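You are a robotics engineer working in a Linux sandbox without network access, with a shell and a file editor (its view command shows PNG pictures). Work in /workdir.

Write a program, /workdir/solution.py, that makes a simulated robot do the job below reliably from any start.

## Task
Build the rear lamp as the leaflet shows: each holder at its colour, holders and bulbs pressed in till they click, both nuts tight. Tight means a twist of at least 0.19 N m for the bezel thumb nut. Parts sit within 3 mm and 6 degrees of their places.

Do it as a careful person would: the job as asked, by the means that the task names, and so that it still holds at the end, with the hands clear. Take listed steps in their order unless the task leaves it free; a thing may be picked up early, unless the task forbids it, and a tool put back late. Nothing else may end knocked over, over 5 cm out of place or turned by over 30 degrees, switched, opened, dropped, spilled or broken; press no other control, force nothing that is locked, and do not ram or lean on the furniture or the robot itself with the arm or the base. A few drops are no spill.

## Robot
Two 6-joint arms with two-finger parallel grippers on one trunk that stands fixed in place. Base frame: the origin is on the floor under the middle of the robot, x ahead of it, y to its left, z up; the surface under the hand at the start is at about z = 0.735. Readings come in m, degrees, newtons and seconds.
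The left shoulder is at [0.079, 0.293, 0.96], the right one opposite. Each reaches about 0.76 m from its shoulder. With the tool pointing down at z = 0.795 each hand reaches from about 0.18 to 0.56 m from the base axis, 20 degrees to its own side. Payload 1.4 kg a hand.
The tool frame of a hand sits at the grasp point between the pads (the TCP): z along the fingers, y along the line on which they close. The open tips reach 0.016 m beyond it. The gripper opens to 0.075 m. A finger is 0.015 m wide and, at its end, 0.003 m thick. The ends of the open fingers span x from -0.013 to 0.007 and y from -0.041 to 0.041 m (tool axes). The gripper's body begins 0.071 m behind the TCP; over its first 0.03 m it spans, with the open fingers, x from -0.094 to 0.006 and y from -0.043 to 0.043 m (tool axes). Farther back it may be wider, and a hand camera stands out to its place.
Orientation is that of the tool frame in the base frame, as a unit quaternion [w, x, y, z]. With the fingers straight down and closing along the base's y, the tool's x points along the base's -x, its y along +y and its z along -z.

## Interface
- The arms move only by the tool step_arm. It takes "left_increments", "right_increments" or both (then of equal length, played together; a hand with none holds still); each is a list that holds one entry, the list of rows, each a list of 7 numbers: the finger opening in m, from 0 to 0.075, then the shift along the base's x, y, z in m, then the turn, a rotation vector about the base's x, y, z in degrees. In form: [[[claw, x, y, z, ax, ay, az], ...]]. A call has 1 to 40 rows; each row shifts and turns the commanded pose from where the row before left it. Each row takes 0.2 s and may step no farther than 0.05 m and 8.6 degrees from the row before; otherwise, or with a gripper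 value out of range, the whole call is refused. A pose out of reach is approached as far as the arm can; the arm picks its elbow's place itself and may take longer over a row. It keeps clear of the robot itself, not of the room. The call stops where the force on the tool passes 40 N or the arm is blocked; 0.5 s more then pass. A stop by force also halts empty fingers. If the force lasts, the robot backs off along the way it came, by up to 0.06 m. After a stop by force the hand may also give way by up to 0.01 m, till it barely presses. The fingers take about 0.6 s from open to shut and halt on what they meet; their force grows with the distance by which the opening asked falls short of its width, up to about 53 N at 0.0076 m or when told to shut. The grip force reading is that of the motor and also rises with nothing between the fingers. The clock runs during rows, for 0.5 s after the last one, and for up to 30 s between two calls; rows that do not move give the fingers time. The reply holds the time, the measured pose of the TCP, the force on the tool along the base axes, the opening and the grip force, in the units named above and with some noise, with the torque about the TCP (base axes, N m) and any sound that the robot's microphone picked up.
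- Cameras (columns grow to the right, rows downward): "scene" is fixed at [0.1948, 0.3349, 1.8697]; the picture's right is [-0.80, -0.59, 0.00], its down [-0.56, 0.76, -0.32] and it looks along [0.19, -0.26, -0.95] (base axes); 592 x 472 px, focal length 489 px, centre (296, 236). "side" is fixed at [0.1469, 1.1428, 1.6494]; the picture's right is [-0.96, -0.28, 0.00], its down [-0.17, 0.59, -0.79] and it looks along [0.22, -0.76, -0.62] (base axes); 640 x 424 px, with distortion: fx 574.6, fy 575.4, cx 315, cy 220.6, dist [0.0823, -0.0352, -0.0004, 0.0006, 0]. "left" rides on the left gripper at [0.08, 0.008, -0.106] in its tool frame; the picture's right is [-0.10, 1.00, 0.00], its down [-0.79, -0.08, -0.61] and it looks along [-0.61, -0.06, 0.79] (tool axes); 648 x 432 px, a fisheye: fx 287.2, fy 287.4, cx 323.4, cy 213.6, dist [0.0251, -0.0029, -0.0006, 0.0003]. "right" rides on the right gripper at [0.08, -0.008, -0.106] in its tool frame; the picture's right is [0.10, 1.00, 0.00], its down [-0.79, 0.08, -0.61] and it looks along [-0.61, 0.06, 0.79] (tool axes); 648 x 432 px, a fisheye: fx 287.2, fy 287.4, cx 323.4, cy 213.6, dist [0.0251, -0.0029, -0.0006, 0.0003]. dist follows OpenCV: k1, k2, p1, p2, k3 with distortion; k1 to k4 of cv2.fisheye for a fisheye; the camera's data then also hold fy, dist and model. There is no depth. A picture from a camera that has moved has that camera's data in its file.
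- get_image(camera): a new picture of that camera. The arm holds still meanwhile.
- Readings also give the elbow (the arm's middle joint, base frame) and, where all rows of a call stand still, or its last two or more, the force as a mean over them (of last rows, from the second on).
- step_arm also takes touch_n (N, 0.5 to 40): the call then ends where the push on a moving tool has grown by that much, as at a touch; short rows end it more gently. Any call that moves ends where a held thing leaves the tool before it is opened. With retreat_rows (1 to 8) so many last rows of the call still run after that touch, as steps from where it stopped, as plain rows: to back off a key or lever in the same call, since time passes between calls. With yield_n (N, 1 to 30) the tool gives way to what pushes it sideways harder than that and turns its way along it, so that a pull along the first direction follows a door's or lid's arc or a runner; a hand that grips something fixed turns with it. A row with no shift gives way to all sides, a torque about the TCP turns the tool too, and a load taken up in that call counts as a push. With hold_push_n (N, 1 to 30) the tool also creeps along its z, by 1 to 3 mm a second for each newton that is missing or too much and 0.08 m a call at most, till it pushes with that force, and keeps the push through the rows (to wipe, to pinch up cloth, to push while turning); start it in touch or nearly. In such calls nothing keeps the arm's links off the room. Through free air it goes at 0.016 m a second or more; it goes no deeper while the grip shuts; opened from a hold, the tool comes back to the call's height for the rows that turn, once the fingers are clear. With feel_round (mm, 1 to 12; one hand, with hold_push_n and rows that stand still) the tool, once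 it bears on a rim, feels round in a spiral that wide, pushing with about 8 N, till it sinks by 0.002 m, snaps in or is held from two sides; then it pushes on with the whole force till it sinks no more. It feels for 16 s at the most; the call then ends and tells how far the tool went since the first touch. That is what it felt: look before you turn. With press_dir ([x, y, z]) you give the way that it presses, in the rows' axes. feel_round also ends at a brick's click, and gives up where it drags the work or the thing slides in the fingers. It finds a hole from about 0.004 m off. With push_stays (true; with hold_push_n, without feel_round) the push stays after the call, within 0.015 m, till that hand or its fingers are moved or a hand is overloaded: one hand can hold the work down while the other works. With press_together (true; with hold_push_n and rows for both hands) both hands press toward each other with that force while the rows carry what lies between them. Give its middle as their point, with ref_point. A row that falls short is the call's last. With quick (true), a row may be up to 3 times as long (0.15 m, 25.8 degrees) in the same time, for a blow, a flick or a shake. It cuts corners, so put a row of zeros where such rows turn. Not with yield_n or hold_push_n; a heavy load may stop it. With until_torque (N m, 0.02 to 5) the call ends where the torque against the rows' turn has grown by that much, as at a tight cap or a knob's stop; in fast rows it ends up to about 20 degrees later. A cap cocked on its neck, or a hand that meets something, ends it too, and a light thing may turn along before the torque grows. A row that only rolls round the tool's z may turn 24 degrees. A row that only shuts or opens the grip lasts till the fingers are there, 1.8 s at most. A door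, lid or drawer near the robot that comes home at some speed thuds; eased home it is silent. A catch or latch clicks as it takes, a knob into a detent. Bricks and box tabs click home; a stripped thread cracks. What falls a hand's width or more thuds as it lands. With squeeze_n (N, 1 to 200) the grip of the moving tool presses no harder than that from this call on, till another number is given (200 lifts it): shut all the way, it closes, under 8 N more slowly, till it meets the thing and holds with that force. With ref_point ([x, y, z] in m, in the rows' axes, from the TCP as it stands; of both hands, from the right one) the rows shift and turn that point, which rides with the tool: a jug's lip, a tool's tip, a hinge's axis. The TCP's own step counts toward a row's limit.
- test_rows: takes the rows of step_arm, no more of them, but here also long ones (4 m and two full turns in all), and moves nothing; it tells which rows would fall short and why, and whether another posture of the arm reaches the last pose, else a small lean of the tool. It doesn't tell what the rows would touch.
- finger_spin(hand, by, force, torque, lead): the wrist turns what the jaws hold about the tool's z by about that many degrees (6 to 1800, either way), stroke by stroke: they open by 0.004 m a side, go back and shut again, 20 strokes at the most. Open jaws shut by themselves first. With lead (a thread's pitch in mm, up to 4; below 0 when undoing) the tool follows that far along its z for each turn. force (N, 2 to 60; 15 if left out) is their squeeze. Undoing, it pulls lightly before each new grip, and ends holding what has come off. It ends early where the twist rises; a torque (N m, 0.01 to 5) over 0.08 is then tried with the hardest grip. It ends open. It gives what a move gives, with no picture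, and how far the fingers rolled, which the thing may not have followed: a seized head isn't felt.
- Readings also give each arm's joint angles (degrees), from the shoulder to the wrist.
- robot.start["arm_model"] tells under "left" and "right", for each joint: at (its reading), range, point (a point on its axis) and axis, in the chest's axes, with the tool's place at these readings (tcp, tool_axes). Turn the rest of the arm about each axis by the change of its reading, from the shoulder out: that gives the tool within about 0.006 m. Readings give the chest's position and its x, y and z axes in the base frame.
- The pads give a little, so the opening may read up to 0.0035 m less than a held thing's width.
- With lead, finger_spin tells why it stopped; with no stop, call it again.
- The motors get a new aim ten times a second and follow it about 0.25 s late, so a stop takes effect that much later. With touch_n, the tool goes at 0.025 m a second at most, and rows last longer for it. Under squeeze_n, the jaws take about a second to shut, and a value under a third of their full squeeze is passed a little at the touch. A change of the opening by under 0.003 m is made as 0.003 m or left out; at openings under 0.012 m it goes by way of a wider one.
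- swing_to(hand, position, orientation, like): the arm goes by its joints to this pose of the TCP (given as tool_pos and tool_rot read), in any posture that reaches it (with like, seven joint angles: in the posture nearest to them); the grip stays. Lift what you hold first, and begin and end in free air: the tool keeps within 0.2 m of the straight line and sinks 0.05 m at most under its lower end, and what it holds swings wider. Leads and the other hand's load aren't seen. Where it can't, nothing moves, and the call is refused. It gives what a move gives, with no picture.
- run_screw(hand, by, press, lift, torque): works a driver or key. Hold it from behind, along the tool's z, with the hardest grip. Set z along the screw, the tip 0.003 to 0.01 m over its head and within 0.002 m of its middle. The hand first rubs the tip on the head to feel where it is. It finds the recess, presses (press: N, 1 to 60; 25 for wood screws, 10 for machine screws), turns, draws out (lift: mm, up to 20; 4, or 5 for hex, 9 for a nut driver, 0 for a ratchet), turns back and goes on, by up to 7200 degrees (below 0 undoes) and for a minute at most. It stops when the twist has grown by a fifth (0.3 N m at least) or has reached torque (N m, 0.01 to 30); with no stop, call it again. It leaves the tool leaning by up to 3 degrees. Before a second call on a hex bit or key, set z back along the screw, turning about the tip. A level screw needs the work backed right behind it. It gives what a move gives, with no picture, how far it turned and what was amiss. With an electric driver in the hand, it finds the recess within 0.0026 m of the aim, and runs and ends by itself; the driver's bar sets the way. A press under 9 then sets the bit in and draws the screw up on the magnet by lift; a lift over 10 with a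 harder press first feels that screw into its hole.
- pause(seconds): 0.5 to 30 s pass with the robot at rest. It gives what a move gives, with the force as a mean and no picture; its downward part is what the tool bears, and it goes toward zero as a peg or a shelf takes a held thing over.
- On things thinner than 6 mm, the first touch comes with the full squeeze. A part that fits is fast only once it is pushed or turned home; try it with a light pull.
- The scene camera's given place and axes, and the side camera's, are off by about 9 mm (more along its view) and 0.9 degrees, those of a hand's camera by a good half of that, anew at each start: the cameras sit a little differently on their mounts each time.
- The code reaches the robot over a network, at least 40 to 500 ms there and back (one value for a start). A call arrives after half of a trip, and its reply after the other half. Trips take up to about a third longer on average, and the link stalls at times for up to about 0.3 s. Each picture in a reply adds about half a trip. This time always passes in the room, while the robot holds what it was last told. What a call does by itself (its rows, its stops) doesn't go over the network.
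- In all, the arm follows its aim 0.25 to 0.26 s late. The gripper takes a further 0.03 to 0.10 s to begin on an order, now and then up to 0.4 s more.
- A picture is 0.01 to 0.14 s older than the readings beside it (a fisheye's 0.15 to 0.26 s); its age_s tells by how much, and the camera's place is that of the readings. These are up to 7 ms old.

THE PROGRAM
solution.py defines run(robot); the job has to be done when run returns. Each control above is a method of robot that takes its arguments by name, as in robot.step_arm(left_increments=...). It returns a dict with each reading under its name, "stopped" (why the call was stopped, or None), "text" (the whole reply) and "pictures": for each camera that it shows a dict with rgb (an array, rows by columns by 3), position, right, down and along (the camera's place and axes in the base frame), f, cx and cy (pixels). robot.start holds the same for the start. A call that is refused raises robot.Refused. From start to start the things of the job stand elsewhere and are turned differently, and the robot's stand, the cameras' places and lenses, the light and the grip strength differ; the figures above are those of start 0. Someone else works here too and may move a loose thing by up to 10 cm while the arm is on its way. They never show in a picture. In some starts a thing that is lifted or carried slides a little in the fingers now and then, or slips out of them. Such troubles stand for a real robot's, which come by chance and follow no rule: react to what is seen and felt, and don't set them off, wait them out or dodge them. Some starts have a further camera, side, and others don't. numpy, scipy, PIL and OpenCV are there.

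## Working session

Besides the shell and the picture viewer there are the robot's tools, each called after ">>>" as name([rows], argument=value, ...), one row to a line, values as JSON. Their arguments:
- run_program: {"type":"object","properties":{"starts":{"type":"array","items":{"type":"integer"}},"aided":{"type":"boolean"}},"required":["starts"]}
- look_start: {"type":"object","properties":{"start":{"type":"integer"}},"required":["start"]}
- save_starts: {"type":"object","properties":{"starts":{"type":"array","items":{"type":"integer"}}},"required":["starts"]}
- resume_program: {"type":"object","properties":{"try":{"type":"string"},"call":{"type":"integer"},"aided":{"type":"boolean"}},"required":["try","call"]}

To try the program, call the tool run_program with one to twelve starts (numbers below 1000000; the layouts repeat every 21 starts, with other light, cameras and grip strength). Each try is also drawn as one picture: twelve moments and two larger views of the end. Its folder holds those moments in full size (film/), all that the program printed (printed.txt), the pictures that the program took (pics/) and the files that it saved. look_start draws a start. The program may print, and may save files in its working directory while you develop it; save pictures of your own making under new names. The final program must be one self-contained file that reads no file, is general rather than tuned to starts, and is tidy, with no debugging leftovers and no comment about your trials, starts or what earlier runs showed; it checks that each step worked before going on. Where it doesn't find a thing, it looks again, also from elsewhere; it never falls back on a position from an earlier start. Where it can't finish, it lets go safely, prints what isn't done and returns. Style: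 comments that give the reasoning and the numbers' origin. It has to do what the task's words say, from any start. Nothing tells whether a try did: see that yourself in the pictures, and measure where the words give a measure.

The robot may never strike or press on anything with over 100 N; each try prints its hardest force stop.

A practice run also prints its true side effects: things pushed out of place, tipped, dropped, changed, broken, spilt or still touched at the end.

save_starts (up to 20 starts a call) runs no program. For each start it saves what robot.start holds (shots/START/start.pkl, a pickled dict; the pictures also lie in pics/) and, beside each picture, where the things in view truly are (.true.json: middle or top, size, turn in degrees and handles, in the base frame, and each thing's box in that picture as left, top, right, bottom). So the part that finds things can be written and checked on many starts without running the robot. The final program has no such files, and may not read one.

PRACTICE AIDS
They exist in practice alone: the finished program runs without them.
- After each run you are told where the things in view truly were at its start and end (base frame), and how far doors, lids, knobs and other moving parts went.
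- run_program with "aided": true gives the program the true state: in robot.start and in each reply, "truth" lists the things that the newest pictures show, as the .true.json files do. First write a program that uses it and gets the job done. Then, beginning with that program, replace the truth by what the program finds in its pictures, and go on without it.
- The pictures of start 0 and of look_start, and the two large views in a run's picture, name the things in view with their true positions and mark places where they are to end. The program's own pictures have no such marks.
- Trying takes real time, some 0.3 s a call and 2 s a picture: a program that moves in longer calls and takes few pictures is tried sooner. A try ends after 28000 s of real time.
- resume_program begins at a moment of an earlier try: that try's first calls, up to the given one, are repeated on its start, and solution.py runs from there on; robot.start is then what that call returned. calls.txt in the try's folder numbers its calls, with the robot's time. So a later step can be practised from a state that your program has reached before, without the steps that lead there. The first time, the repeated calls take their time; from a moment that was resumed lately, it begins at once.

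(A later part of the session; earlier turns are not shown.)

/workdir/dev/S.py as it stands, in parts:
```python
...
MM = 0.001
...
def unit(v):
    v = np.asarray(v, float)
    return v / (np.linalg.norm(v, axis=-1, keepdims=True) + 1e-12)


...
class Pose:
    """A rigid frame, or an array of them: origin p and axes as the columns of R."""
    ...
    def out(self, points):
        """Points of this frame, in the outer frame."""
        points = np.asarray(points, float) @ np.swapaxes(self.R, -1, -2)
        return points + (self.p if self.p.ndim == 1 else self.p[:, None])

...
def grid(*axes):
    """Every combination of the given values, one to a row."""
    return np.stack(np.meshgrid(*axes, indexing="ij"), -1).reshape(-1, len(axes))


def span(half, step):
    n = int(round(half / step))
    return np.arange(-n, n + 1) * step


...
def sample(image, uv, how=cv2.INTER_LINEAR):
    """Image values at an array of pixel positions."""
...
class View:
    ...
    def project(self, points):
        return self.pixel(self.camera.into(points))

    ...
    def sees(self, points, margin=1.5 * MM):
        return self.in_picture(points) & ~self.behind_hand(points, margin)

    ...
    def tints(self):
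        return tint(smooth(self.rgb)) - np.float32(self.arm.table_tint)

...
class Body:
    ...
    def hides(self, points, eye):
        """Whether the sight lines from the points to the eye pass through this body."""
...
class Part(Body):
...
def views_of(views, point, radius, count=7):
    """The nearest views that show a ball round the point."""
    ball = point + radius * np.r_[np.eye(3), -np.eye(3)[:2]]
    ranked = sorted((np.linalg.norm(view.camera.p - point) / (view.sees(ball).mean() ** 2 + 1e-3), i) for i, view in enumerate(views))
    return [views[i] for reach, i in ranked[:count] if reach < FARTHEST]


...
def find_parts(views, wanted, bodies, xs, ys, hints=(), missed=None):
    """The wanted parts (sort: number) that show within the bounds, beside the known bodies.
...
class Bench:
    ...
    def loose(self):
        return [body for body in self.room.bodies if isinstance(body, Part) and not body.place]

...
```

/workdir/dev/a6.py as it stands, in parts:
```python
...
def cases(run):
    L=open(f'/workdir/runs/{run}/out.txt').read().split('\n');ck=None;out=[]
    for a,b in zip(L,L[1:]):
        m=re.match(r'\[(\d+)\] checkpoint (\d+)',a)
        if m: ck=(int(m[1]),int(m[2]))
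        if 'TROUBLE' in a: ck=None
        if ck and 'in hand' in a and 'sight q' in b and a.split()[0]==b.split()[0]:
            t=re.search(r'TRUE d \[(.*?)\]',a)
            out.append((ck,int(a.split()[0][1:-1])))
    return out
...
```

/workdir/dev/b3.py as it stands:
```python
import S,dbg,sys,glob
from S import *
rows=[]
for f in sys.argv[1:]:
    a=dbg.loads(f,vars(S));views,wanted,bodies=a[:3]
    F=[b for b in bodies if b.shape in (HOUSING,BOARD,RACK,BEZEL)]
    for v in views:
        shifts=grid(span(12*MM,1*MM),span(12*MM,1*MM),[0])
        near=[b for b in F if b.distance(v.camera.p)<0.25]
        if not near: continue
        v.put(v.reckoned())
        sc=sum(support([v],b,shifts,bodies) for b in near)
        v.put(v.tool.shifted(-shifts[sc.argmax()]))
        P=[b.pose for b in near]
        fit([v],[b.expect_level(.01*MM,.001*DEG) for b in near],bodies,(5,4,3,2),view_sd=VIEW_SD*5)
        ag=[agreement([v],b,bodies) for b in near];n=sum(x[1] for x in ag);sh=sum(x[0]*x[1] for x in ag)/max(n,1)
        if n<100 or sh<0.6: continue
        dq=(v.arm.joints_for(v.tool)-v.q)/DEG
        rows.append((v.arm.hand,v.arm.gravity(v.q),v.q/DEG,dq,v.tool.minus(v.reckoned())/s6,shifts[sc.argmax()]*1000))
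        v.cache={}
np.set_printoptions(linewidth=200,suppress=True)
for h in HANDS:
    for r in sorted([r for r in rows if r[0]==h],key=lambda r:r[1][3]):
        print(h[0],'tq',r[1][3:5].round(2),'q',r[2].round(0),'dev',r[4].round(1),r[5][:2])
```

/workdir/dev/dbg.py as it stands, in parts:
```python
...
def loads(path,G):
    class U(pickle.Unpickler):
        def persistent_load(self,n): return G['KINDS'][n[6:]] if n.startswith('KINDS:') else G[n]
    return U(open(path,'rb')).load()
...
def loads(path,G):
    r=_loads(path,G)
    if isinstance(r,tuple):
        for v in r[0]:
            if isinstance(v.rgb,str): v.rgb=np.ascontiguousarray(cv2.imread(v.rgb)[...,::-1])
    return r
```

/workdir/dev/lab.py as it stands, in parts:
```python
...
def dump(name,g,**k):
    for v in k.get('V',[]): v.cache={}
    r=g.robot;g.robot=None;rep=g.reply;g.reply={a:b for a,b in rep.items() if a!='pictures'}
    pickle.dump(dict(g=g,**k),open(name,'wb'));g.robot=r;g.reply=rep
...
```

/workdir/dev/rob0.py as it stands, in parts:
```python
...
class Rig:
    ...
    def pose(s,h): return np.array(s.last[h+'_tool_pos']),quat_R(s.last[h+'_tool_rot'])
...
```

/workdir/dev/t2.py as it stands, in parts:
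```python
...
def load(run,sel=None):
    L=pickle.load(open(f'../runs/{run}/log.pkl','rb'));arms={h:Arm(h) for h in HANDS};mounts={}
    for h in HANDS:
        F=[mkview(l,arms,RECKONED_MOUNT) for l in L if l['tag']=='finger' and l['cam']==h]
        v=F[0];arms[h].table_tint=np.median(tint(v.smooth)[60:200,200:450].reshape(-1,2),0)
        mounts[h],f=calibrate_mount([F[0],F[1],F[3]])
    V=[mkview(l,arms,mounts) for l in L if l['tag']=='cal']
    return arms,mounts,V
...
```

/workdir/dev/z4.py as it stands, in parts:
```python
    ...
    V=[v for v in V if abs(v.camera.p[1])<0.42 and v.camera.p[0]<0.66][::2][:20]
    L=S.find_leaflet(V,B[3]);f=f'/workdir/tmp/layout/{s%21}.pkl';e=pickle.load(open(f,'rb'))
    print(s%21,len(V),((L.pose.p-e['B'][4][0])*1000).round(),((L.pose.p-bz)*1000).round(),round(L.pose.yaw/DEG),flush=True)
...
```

```bash
cd /workdir/dev; sed -i 's/key=lambda r:r\[1\]\[3\]/key=lambda r:r[2][2]/' b3.py; for s in 226/stock/145 225/stock/153 227/stock/163 224/stock/141; do echo $s; python3 b3.py ../runs/035_start$s.pkl 2>&1 | awk '{h=$1; c[h]++; if (c[h]<=8) print}'; done; sed -n 120,150p ../src/p1_arm.py; head -3 ../runs/035_start226/joints.txt
```

```text
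226/stock/145
l tq [ 0.4  -0.07] q [-31.  62.  35.  65.  10.  29.] dev [-0.3 -0.5  0.1  0.  -0.1 -0.1] [0. 1.]
l tq [0.2 0. ] q [-25.  61.  36.  72.  -0.   0.] dev [-0.4 -0.6 -0.6  0.1 -0.1 -0.1] [0. 0.]
l tq [ 0.33 -0.1 ] q [-51.  56.  37.  71.  14.  45.] dev [ 2.   1.4  0.  -0.   0.2  0.1] [-1. -1.]
l tq [0.41 0.11] q [-14.  59.  47.  55. -16. -48.] dev [-0.8 -1.3 -0.  -0.  -0.1 -0.1] [1. 2.]
l tq [ 0.39 -0.16] q [-5. 59. 48. 56. 22. 49.] dev [-0.4 -0.4  0.5 -0.2 -0.1 -0.1] [0. 1.]
l tq [0.75 0.29] q [  9.  63.  52.  28. -43. -46.] dev [-0.9 -0.9  0.7  0.1 -0.   0.1] [1. 3.]
l tq [0.82 0.11] q [  2.  57.  54.  32. -16. -24.] dev [ 0.1  1.6 -0.2  0.   0.2  0.1] [ 0. -1.]
l tq [0.   0.02] q [ -29.   50.   62.   68.   -8. -101.] dev [-0.2  1.   0.   0.1 -0.1  0.2] [ 0. -1.]
r tq [0.4  0.07] q [ 31.  62.  34.  66. -10. -29.] dev [-7.7 -2.4 -0.5  0.2  0.2 -0.4] [8. 2.]
r tq [ 0.21 -0.  ] q [25. 61. 37. 72.  0. -1.] dev [-7.8 -2.1 -1.1  0.2  0.2 -0.4] [9. 2.]
r tq [ 0.78 -0.29] q [ 1. 61. 51. 29. 46. 49.] dev [-6.3 -1.1  0.2  0.2  0.  -0.2] [ 6. -2.]
r tq [0.   0.05] q [ 1. 53. 53. 74.  0. 84.] dev [-4.6  0.2 -0.4  0.2 -0.1 -0.1] [4. 0.]
r tq [-0.01  0.07] q [-32.  56.  57.  65.  -4.  40.] dev [-1.8 -0.1  1.  -0.2  0.  -0.3] [0. 0.]
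r tq [ 0.88 -0.12] q [ 8. 49. 60. 30. 19. 25.] dev [-1.7  1.1  0.4  0.2 -0.2  0. ] [ 1. -3.]
r tq [0.25 0.18] q [ 35.  52.  60.  57. -24. -75.] dev [ 0.8 -1.4 -0.3  0.1 -0.1 -0.1] [-1.  1.]
r tq [ 0.1  -0.05] q [ 32.  52.  60.  65.  10. 102.] dev [-1.5  0.9 -0.1  0.2 -0.2  0.1] [ 1. -1.]
225/stock/153
l tq [ 0.41 -0.07] q [-31.  62.  34.  66.  10.  29.] dev [ 0.1 -0.5  0.1 -0.1 -0.  -0.1] [0. 1.]
l tq [0.2 0. ] q [-25.  63.  34.  73.  -0.   0.] dev [-0.6 -0.6 -0.6  0.  -0.1 -0. ] [0. 1.]
l tq [ 0.33 -0.09] q [-51.  58.  34.  73.  14.  44.] dev [ 1.2  1.  -0.4 -0.1 -0.1  0.1] [-1. -1.]
l tq [0.3  0.15] q [-12.  60.  46.  60. -20. -46.] dev [-0.7 -1.5 -0.  -0.  -0.2  0. ] [0. 2.]
l tq [0.65 0.32] q [ 10.  64.  50.  34. -46. -44.] dev [-0.8 -0.   1.3  0.1 -0.1  0.1] [1. 3.]
l tq [0.17 0.02] q [ -1.  46.  64.  61.  -5. -29.] dev [ 0.4  0.8  0.1  0.  -0.1  0.2] [-1.  0.]
l tq [-0.28  0.06] q [-0. 46. 68. 75. -4. 25.] dev [ 0.6  0.5 -1.  -0.1 -0.2 -0.1] [-1.  0.]
l tq [-0.07  0.04] q [ 20.  44.  75.  64. -10. -91.] dev [-0.8 -1.5 -0.5  0.  -0.1  0.1] [1. 2.]
r tq [0.4  0.07] q [ 31.  63.  33.  66. -10. -29.] dev [-0.8  0.7  0.2 -0.1 -0.1  0.1] [0. 0.]
r tq [ 0.2 -0. ] q [25. 62. 36. 72.  0. -0.] dev [-0.5  0.6 -0.2 -0.1 -0.   0. ] [ 0. -1.]
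r tq [0.34 0.09] q [ 51.  56.  39.  70. -14. -44.] dev [ 1.7 -1.5  0.6  0.   0.2 -0.2] [-1.  2.]
r tq [ 0.39 -0.15] q [15. 61. 45. 57. 21. 48.] dev [-0.6  1.3  0.2  0.  -0.1  0.1] [ 1. -2.]
r tq [0.   0.05] q [ 0. 53. 52. 74.  0. 84.] dev [-0.1  1.3 -0.5  0.3  0.1  0.1] [ 0. -2.]
r tq [-0.12  0.05] q [-33.  56.  57.  69.  -2.  39.] dev [-0.6 -0.8 -0.9 -0.  -0.1 -0.2] [0. 1.]
r tq [ 0.17 -0.02] q [ 1. 46. 63. 61.  5. 28.] dev [-0.1 -0.9  0.4 -0.  -0.1 -0.2] [-1.  1.]
r tq [-0.28 -0.06] q [  0.  45.  70.  75.   4. -25.] dev [ 1.8 -0.3 -1.5 -0.   0.2  0.1] [-1.  1.]
227/stock/163
l tq [ 0.38 -0.07] q [-31.  63.  34.  66.  10.  29.] dev [-1.5 -0.6 -1.8 -0.   0.4 -0.2] [3. 1.]
l tq [0.2 0. ] q [-25.  61.  37.  72.  -0.   0.] dev [ 0.  -0.8 -1.3 -0.   0.6 -0.1] [2. 0.]
l tq [0.86 0.12] q [  6.  62.  47.  31. -19. -25.] dev [ 0.4  0.2 -0.1  0.   0.1  0.1] [-1.  0.]
l tq [0.61 0.24] q [-23.  61.  47.  44. -33. -51.] dev [-1.5  1.  -0.  -0.  -0.   0.2] [1. 0.]
l tq [0.63 0.01] q [-20.  59.  49.  44.  -1.  -2.] dev [ 0.4  1.   0.5 -0.1 -0.1  0.1] [-1. -1.]
l tq [ 0.43 -0.13] q [ 2. 57. 50. 53. 18. 47.] dev [ 2.4  1.4 -1.1  0.1  0.7  0.2] [-1. -1.]
l tq [0.75 0.3 ] q [ 14.  61.  54.  27. -46. -48.] dev [-1.9 -0.8  1.2  0.1 -0.1  0.3] [1. 4.]
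l tq [0.75 0.3 ] q [  4.  61.  54.  27. -46. -49.] dev [-0.6 -1.1  2.3  0.1 -0.1 -0. ] [1. 5.]
r tq [0.41 0.07] q [ 31.  61.  35.  65. -10. -29.] dev [-0.7  0.6 -0.1 -0.  -0.1  0.1] [0. 0.]
r tq [ 0.2 -0. ] q [25. 62. 36. 73.  0. -0.] dev [-0.7  1.  -0.5 -0.1 -0.1  0.1] [ 1. -1.]
r tq [0.31 0.17] q [  1.  60.  47.  59. -22. -49.] dev [-0.3 -1.7  0.4  0.2  0.1 -0.1] [0. 1.]
r tq [ 0.68 -0.29] q [-11.  65.  49.  33.  42.  45.] dev [0.1 1.4 0.2 0.  0.  0. ] [ 0. -3.]
r tq [-0.    0.05] q [ 0. 53. 53. 74.  0. 85.] dev [-0.8  2.1 -0.3  0.1 -0.2  0.1] [ 0. -2.]
r tq [ 0.51 -0.23] q [15. 54. 60. 42. 30. 49.] dev [-0.5  1.3  0.5 -0.  -0.1  0.1] [ 0. -2.]
r tq [ 0.18 -0.02] q [ 1. 47. 63. 61.  5. 29.] dev [ 0.4 -1.  -0.3  0.  -0.2 -0.2] [-1.  1.]
r tq [-0.27 -0.06] q [  0.  46.  69.  74.   4. -25.] dev [ 1.6 -0.2 -1.   0.1  0.1  0.2] [-1.  0.]
224/stock/141
l tq [ 0.4  -0.07] q [-31.  61.  35.  65.  10.  30.] dev [-0.  -0.4  0.4 -0.1  0.1 -0.1] [0. 1.]
l tq [0.21 0.  ] q [-25.  61.  37.  72.  -0.   0.] dev [-0.1 -1.2 -0.5  0.  -0.1 -0.1] [0. 1.]
l tq [ 0.33 -0.09] q [-51.  56.  37.  71.  14.  45.] dev [ 0.2  1.  -0.4 -0.  -0.4  0.1] [-1. -1.]
l tq [0.51 0.24] q [-21.  58.  48.  50. -32. -50.] dev [-0.2  0.9  0.3 -0.1 -0.1  0.2] [0. 0.]
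l tq [0.36 0.13] q [ -8.  55.  56.  53. -18. -47.] dev [-0.6 -1.5 -0.  -0.  -0.1 -0. ] [0. 2.]
l tq [0.17 0.02] q [ -1.  46.  63.  62.  -5. -29.] dev [ 0.1  1.1 -0.6 -0.  -0.1  0.2] [ 0. -1.]
l tq [-0.28  0.06] q [-0. 46. 69. 75. -4. 25.] dev [ 1.   1.1 -0.8 -0.1 -0.1 -0.1] [-1. -1.]
l tq [0.54 0.23] q [-13.  50.  69.  37. -31. -49.] dev [-1.1 -0.9  0.1 -0.  -0.1  0. ] [1. 1.]
r tq [0.39 0.07] q [ 31.  62.  35.  65. -10. -29.] dev [-0.8  0.7  0.3 -0.1 -0.1  0. ] [0. 0.]
r tq [ 0.2 -0. ] q [25. 61. 36. 72.  0. -0.] dev [-0.2  1.1 -0.2 -0.1 -0.1  0.1] [ 0. -1.]
r tq [0.33 0.1 ] q [ 51.  57.  37.  71. -14. -44.] dev [ 1.4 -0.9  0.4 -0.   0.2 -0.2] [-1.  1.]
r tq [0.35 0.14] q [ -0.  58.  50.  56. -19. -50.] dev [-0.1 -1.6  0.5  0.2  0.2 -0.1] [1. 2.]
r tq [ 0.36 -0.14] q [ 9. 57. 53. 54. 19. 47.] dev [-0.2  1.5 -0.2  0.  -0.1  0.1] [ 0. -2.]
r tq [0.01 0.05] q [ 0. 52. 54. 74. -0. 84.] dev [-0.1  1.3 -0.5  0.2  0.2  0.1] [ 1. -2.]
r tq [ 0.17 -0.02] q [ 1. 46. 63. 62.  5. 29.] dev [-0.3 -0.3  0.2  0.  -0.3 -0.1] [0. 0.]
r tq [-0.27 -0.06] q [  0.  46.  68.  75.   4. -25.] dev [ 0.9  0.2 -0.5 -0.1 -0.2  0.1] [-1.  0.]
def flat(x, y, z, yaw=0.0):
    return Pose([x, y, z], turn(2, yaw))


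def grid(*axes):
    """Every combination of the given values, one to a row."""
    return np.stack(np.meshgrid(*axes, indexing="ij"), -1).reshape(-1, len(axes))


def span(half, step):
    n = int(round(half / step))
    return np.arange(-n, n + 1) * step


# ----------------------------------------------------------------------------------------------
# Arm: link lengths and ranges are those of robot.start["arm_model"], turned back to a square
# posture. Both arms use the same signs here: yaw, three pitches, side swing, roll.
# ----------------------------------------------------------------------------------------------

SHOULDER_OUT, UPPER, FORE, FORE_SET, WRIST, HAND, CRANK = 0.02, 0.264, 0.245, 0.06, 0.074, 0.1663, 0.044
FORE_LENGTH, FORE_BEND = np.hypot(FORE, FORE_SET), np.arctan2(FORE_SET, FORE)
JOINT_LOW = np.array([-148, -88, 32, -85, -85, -118]) * DEG    # a straighter elbow no longer follows its command
JOINT_HIGH = np.array([148, 118, 175, 85, 85, 118]) * DEG
DOWN = np.diag([-1.0, 1.0, -1.0])


def lean(heading, tilt):
    """Tool axes with a level closing line. The camera faces `heading`; a positive tilt swings
    the fingers that way and the camera down."""
    return turn(2, heading) @ turn(1, -np.asarray(tilt, float)) @ DOWN

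[1] l raw [ -9.7   4.7   0.  106.9  68.9  90.1  -9.8] inv [  9.7   4.7 106.9  68.9   0.2  -9.7] aim [  9.9   4.2 107.2  68.7   0.2  -9.9] lag [-1.1  0.6  0.5  0.1 -0.3  0. ] F [1. 0. 1.]
[2] r raw [ -9.7   4.8   0.  106.6  69.2  90.3  -9.8] inv [ -9.6   4.7 106.7  69.1  -0.3   9.8] aim [ -9.9   4.2 107.2  68.7  -0.2   9.9] lag [-0.9 -0.8 -0.3  0.1 -0.4 -0.2] F [ 2. -0.  0.]
[3] l raw [43.5 41.6  0.  84.4 78.4 89.5 -0.6] inv [-43.6  41.6  84.4  78.4  -0.5  -0.5] aim [-43.6  42.2  83.5  79.2  -0.6  -0.3] lag [ 0.5 -1.1  0.5  0.3  0.3  0.2] F [-2.  1.  0.]
```

```bash
cd /workdir/dev; sed -n 140,175p ../src/p2_view.py; grep -n "def support" -A16 ../src/p5_find.py; ls ../runs | tr '\n' ' '; cat prep.py | head -40; for r in ../runs/03*; do echo -n "$r "; ls $r/stock/*.pkl 2>/dev/null | wc -l; done; df -h /workdir | tail -1
```

```text
    def tints(self):
        return tint(smooth(self.rgb)) - np.float32(self.arm.table_tint)

    def across(self, points, tangents):
        """Pixels of edge points, and the unit normals of those edges in the picture."""
        uv = self.project(points)
        t = unit(self.project(points + 1e-4 * unit(tangents)) - uv)
        return uv, np.stack([t[:, 1], -t[:, 0]], -1)

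    def find_edges(self, uv, normal, reach):
        """Offset (pixels, along the normal) and contrast of the best edge near each point."""
        s = span(reach + 1.5, 0.5)
        side = np.stack([-normal[:, 1], normal[:, 0]], -1)[:, None]
        line = uv[:, None] + s[:, None] * normal[:, None]
        (left, top), (right, bottom) = np.maximum([uv.min(0) - reach - 8, uv.max(0) + reach + 9], 0).astype(int)
        light = cv2.GaussianBlur(cv2.LUT(self.rgb[top:bottom, left:right], LIGHT), (0, 0), 0.7)
        colour = sample(light, np.stack([line - 1.2 * side, line, line + 1.2 * side]) - [left, top], cv2.INTER_CUBIC).mean(0)
        slope = np.linalg.norm(colour[:, 4:] - colour[:, :-4], axis=-1) / 2
        contrast = slope / (0.1 + GAMMA * brightest(colour[:, 2:-2]))         # the same in sun and shade
        s = s[2:-2]
        peak = (slope[:, 1:-1] >= slope[:, :-2]) & (slope[:, 1:-1] > slope[:, 2:])
        merit = peak * np.sqrt(contrast[:, 1:-1]) * np.exp(-0.5 * (s[1:-1] / (0.6 * reach)) ** 2)
        k, rows = merit.argmax(1) + 1, np.arange(len(uv))
        a, b, c = slope[rows, k - 1], slope[rows, k], slope[rows, k + 1]
        offset = s[k] + np.clip(0.25 * (a - c) / np.minimum(a - 2 * b + c, -1e-9), -0.5, 0.5)
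        return offset, contrast[rows, k] * (merit.max(1) > 0)

    @lru_cache(8)                   # they take far more memory than the picture
    def edge_maps(self):
        return edge_maps(self.rgb)

    def edge_support(self, uv, normal):
        maps = self.edge_maps()
        way = np.round(np.arctan2(normal[..., 1], normal[..., 0]) * 8 / np.pi).astype(int) % 8
        col = np.clip(uv[..., 0] + 0.5, 0, maps.shape[2] - 1).astype(int)
108:def support(views, body, shifts, others=()):
109-    """How well the pictures' edges bear out the body, at each of these shifts from its pose."""
110-    total, count = np.zeros(len(shifts)), 0
111-    for view in views:
112-        local, tangents, _ = body.visible_edges(view, others)
113-        points = body.pose.out(local)
114-        normal = view.across(points, tangents @ body.pose.R.T)[1]
115-        total += view.edge_support(view.project(points + shifts[:, None]), normal).sum(1)
116-        count += len(points)
117-    return total / (count + 20)
118-
119-
004_start0 005_start0 005_start13 006_start13 007_start0 008_start0 009_start0 010_start106 010_start107 010_start108 010_start109 010_start110 010_start111 010_start112 010_start113 010_start114 010_start115 010_start116 011_start117 011_start118 011_start119 011_start120 011_start121 011_start122 011_start123 011_start124 011_start125 011_start126 012_start111 013_start0 014_start0 015_start0 016_start0 017_start0 018_start0 019_start0 020_start0 021_start0 022_start0 023_start1 024_start0 025_start0 026_start0 027_start1 028_start1 029_start1 029_start2 030_start202 030_start209 030_start211 030_start212 031_start202 032_start202 033_start211 034_start213 034_start214 034_start215 034_start216 034_start217 034_start218 034_start219 034_start220 035_start221 035_start222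 035_start224 035_start225 035_start226 035_start227 035_start228 035_start229 from lab import *
import lab,glob,json
def load(s):
    d=pickle.load(open(f'/workdir/tmp/data/{s}.pkl','rb'))
    for v in d['V']: v.rgb=cv2.imdecode(v.rgb,1);v.cache={}
    T=json.load(open(f'/workdir/shots/{s%21}/pics/000_scene.true.json'))['things'];d['T']=T
    d['B']=[Body(sh,b.pose) for sh,b in zip((HOUSING,BOARD,RACK,BEZEL,LEAFLET,REST),d['B'])]
    return d
if __name__=='__main__':
  lab.OUT=open('/dev/null','w')
  for f in sorted(glob.glob(f'/workdir/runs/{sys.argv[1]}_start*/state.pkl')):
    s=int(f.split('start')[1].split('/')[0]);d=pickle.load(open(f,'rb'));V=d['V'];g=d['g'];png=[v.rgb for v in V]
    for v in V: v.rgb=cv2.imdecode(v.rgb,1)
    t=time.time()
    try: B=furnish(g,V)
    except Trouble as e: print(s,e);continue
    T={t['name']:t for t in json.load(open(f'/workdir/shots/{s%21}/pics/000_scene.true.json'))['things']}
    print(s,round(time.time()-t),'res',(np.array([v.tool.minus(v.reckoned()) for v in V])/s6).std(0),[float(round(agreement(V[::3],b,B)[0],2)) for b in B],'dH',(B[0].pose.p-T['rear lamp housing']['centre'])[:2]*1000,'dZ',(B[3].pose.p-T['lamp bezel']['centre'])[:2]*1000,flush=True)
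    for v,p in zip(V,png): v.rgb=p;v.cache={}
    pickle.dump(dict(g=g,V=V,B=B),open(f'/workdir/tmp/data/{s}.pkl','wb'))
../runs/030_start202 22
../runs/030_start209 47
../runs/030_start211 33
../runs/030_start212 26
../runs/031_start202 0
../runs/032_start202 1
../runs/033_start211 1
../runs/034_start213 25
../runs/034_start214 30
../runs/034_start215 46
../runs/034_start216 32
../runs/034_start217 27
../runs/034_start218 31
../runs/034_start219 28
../runs/034_start220 26
../runs/035_start221 25
../runs/035_start222 25
../runs/035_start224 16
../runs/035_start225 22
../runs/035_start226 44
../runs/035_start227 15
../runs/035_start228 25
../runs/035_start229 36
/dev/vda        252G   13G   69G  16% /
```

```bash
cd /workdir/dev; cat > b4.py <<'E'
import sys,glob,re,pickle,os
def feats(S,views,p,bodies):
    np=S.np;MM=S.MM
    c=p.pose.out(S.EZ*34.8*MM);out=[]
    for v in S.views_of(views,p.middle,0.012):
        t=S.unit(v.camera.p-c);a=S.unit(np.cross(t,S.EX+S.EY/3));b=np.cross(t,a)
        g=S.grid(S.span(20*MM,1*MM),S.span(20*MM,1*MM));P=c+g[:,:1]*a+g[:,1:]*b
        ok=v.sees(P)
        for o in bodies:
            if o is not p and isinstance(o,S.Part): ok&=~o.hides(P,v.camera.p)
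        uv=v.project(P)
        out.append((S.sample(v.tints(),uv).reshape(41,41,2),S.sample(v.rgb,uv).reshape(41,41,3),ok.reshape(41,41)))
    return out
R=[]
if sys.argv[1]=='0':
    from prep import *
    import S
    for s in range(106,127):
        d=load(s);L=pickle.load(open(f'/workdir/tmp/layout/{s%21}.pkl','rb'));F=[Part(so,Pose(p,Rm)) for so,p,Rm in L['F']]
        for p in F:
            if p.sort[0]=='bulb': R.append((str(s),p.sort[1],p.middle,p.pose.axis,feats(S,d['V'],p,F)))
else:
    import S,dbg
    from S import *
    for run in sorted(glob.glob('/workdir/runs/03[45]_*')):
        L=open(run+'/out.txt').read()
        ns=sorted({int(n) for n in re.findall(r'\[(\d+)\]\s+found \w+ bulb',L)})
        for n in ns:
            a=dbg.loads(f'{run}/stock/{n}.pkl',vars(S));views,wanted,bodies=a[:3]
            if n==ns[0]: F=dbg.loads(f'{run}/ck/{n}.pkl',vars(S)).loose()
            elif len(views)<8: F=find_parts(*a)
            else: continue
            for p in F:
                if p.sort[0]=='bulb': R.append((run[-3:]+'_'+str(n),p.sort[1],p.middle,p.pose.axis,feats(S,views,p,F+bodies)))
pickle.dump(R,open(f'/workdir/tmp/bulbs{sys.argv[1]}.pkl','wb'));print(len(R))
E
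(python3 b4.py 0 & python3 b4.py 1; wait) 2>&1 | tail
```

```text
84
132
```

```bash
cd /workdir/dev; cat > b5.py <<'E'
import pickle,numpy as np,cv2
R=pickle.load(open('/workdir/tmp/bulbs0.pkl','rb'))+pickle.load(open('/workdir/tmp/bulbs1.pkl','rb'))
r=np.hypot(*np.meshgrid(np.arange(41)-20,np.arange(41)-20))
rows=[]
for name,col,m,ax,F in R:
    D=[(np.median(t[(r<10.5)&ok],0),np.median(t[(r>14)&(r<17)&ok],0)) for t,rgb,ok in F if ((r<10.5)&ok).sum()>100 and ((r>14)&(r<17)&ok).sum()>50]
    if not D: print('none',name);continue
    D=np.array(D);d,b=np.mean(D,0)
    rows.append((np.median(D[:,0,0]-0.5*D[:,1,0]),name,col,d,b,m,ax,F[0][1]))
rows.sort(key=lambda x:x[0])
np.set_printoptions(precision=2,suppress=True)
im=np.full((800,1000,3),255,np.uint8)
for x in rows:
    cv2.circle(im,(int(100+x[4][0]*1200),int(750-x[3][0]*900)),3,(0,0,255) if x[2]=='amber' else (255,0,0),-1)
for k in range(9): cv2.putText(im,str(k/10),(0,750-k*90),0,.5,0);cv2.putText(im,str(k/10),(100+k*120,790),0,.5,0)
print([round(float(x[0]),2) for x in rows])
for x in rows:
    if 0.19<x[0]<0.37 or (x[0]>0.28)!=(x[2]=='amber'): print('%.2f'%x[0],*x[1:6],x[6][2].round(2))
T=[cv2.resize(x[7][...,::-1],(50,50)) for x in rows]
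while len(T)%16: T.append(T[0]*0)
T=np.hstack([np.vstack(T[i:i+16]) for i in range(0,len(T),16)])
cv2.imwrite('/workdir/tmp/m.png',np.hstack([im,T]))
E
python3 b5.py
```

```text
[0.07, 0.07, 0.08, 0.08, 0.09, 0.09, 0.09, 0.09, 0.09, 0.09, 0.09, 0.09, 0.09, 0.09, 0.09, 0.09, 0.09, 0.09, 0.09, 0.1, 0.1, 0.1, 0.1, 0.1, 0.1, 0.1, 0.1, 0.1, 0.1, 0.1, 0.1, 0.1, 0.1, 0.1, 0.1, 0.1, 0.1, 0.1, 0.1, 0.1, 0.1, 0.1, 0.1, 0.1, 0.1, 0.1, 0.1, 0.1, 0.1, 0.1, 0.1, 0.1, 0.1, 0.1, 0.1, 0.1, 0.1, 0.1, 0.11, 0.11, 0.11, 0.11, 0.11, 0.11, 0.11, 0.11, 0.11, 0.11, 0.11, 0.11, 0.11, 0.11, 0.11, 0.11, 0.11, 0.11, 0.11, 0.11, 0.11, 0.11, 0.11, 0.11, 0.11, 0.11, 0.11, 0.11, 0.12, 0.12, 0.12, 0.12, 0.12, 0.12, 0.12, 0.12, 0.12, 0.12, 0.12, 0.12, 0.12, 0.12, 0.12, 0.12, 0.12, 0.12, 0.12, 0.12, 0.12, 0.12, 0.12, 0.12, 0.12, 0.12, 0.12, 0.12, 0.12, 0.12, 0.12, 0.12, 0.12, 0.12, 0.12, 0.12, 0.12, 0.12, 0.12, 0.12, 0.12, 0.13, 0.13, 0.13, 0.13, 0.13, 0.13, 0.13, 0.13, 0.13, 0.13, 0.13, 0.13, 0.13, 0.13, 0.13, 0.13, 0.13, 0.13, 0.13, 0.13, 0.13, 0.13, 0.13, 0.14, 0.14, 0.14, 0.14, 0.14, 0.14, 0.14, 0.14, 0.14, 0.14, 0.15, 0.15, 0.15, 0.34, 0.38, 0.39, 0.39, 0.39, 0.39, 0.4, 0.4, 0.4, 0.4, 0.4, 0.4, 0.41, 0.42, 0.42, 0.42, 0.42, 0.42, 0.42, 0.43, 0.43, 0.44, 0.44, 0.44, 0.44, 0.45, 0.46, 0.46, 0.47, 0.47, 0.47, 0.48, 0.49, 0.49, 0.5, 0.51, 0.51, 0.51, 0.52, 0.52, 0.52, 0.53, 0.53, 0.53, 0.53, 0.53, 0.54, 0.56, 0.56, 0.56, 0.56, 0.56, 0.59]
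0.34 225_632 amber [ 0.56 -0.13] [ 0.38 -0.21] [ 0.51 -0.3   0.75] 0.16
0.39 225_928 clear [ 0.38 -0.07] [-0.  0.] [ 0.34 -0.44  0.75] 0.16
0.39 225_1492 clear [ 0.38 -0.07] [-0.  0.] [ 0.34 -0.44  0.75] 0.16
0.39 225_1205 clear [ 0.39 -0.08] [-0.  0.] [ 0.34 -0.44  0.75] 0.16
0.41 226_145 clear [ 0.6  -0.17] [ 0.37 -0.22] [ 0.55 -0.35  0.75] 0.16
0.46 227_163 clear [ 0.64 -0.15] [ 0.35 -0.18] [ 0.57 -0.24  0.75] 0.16
```

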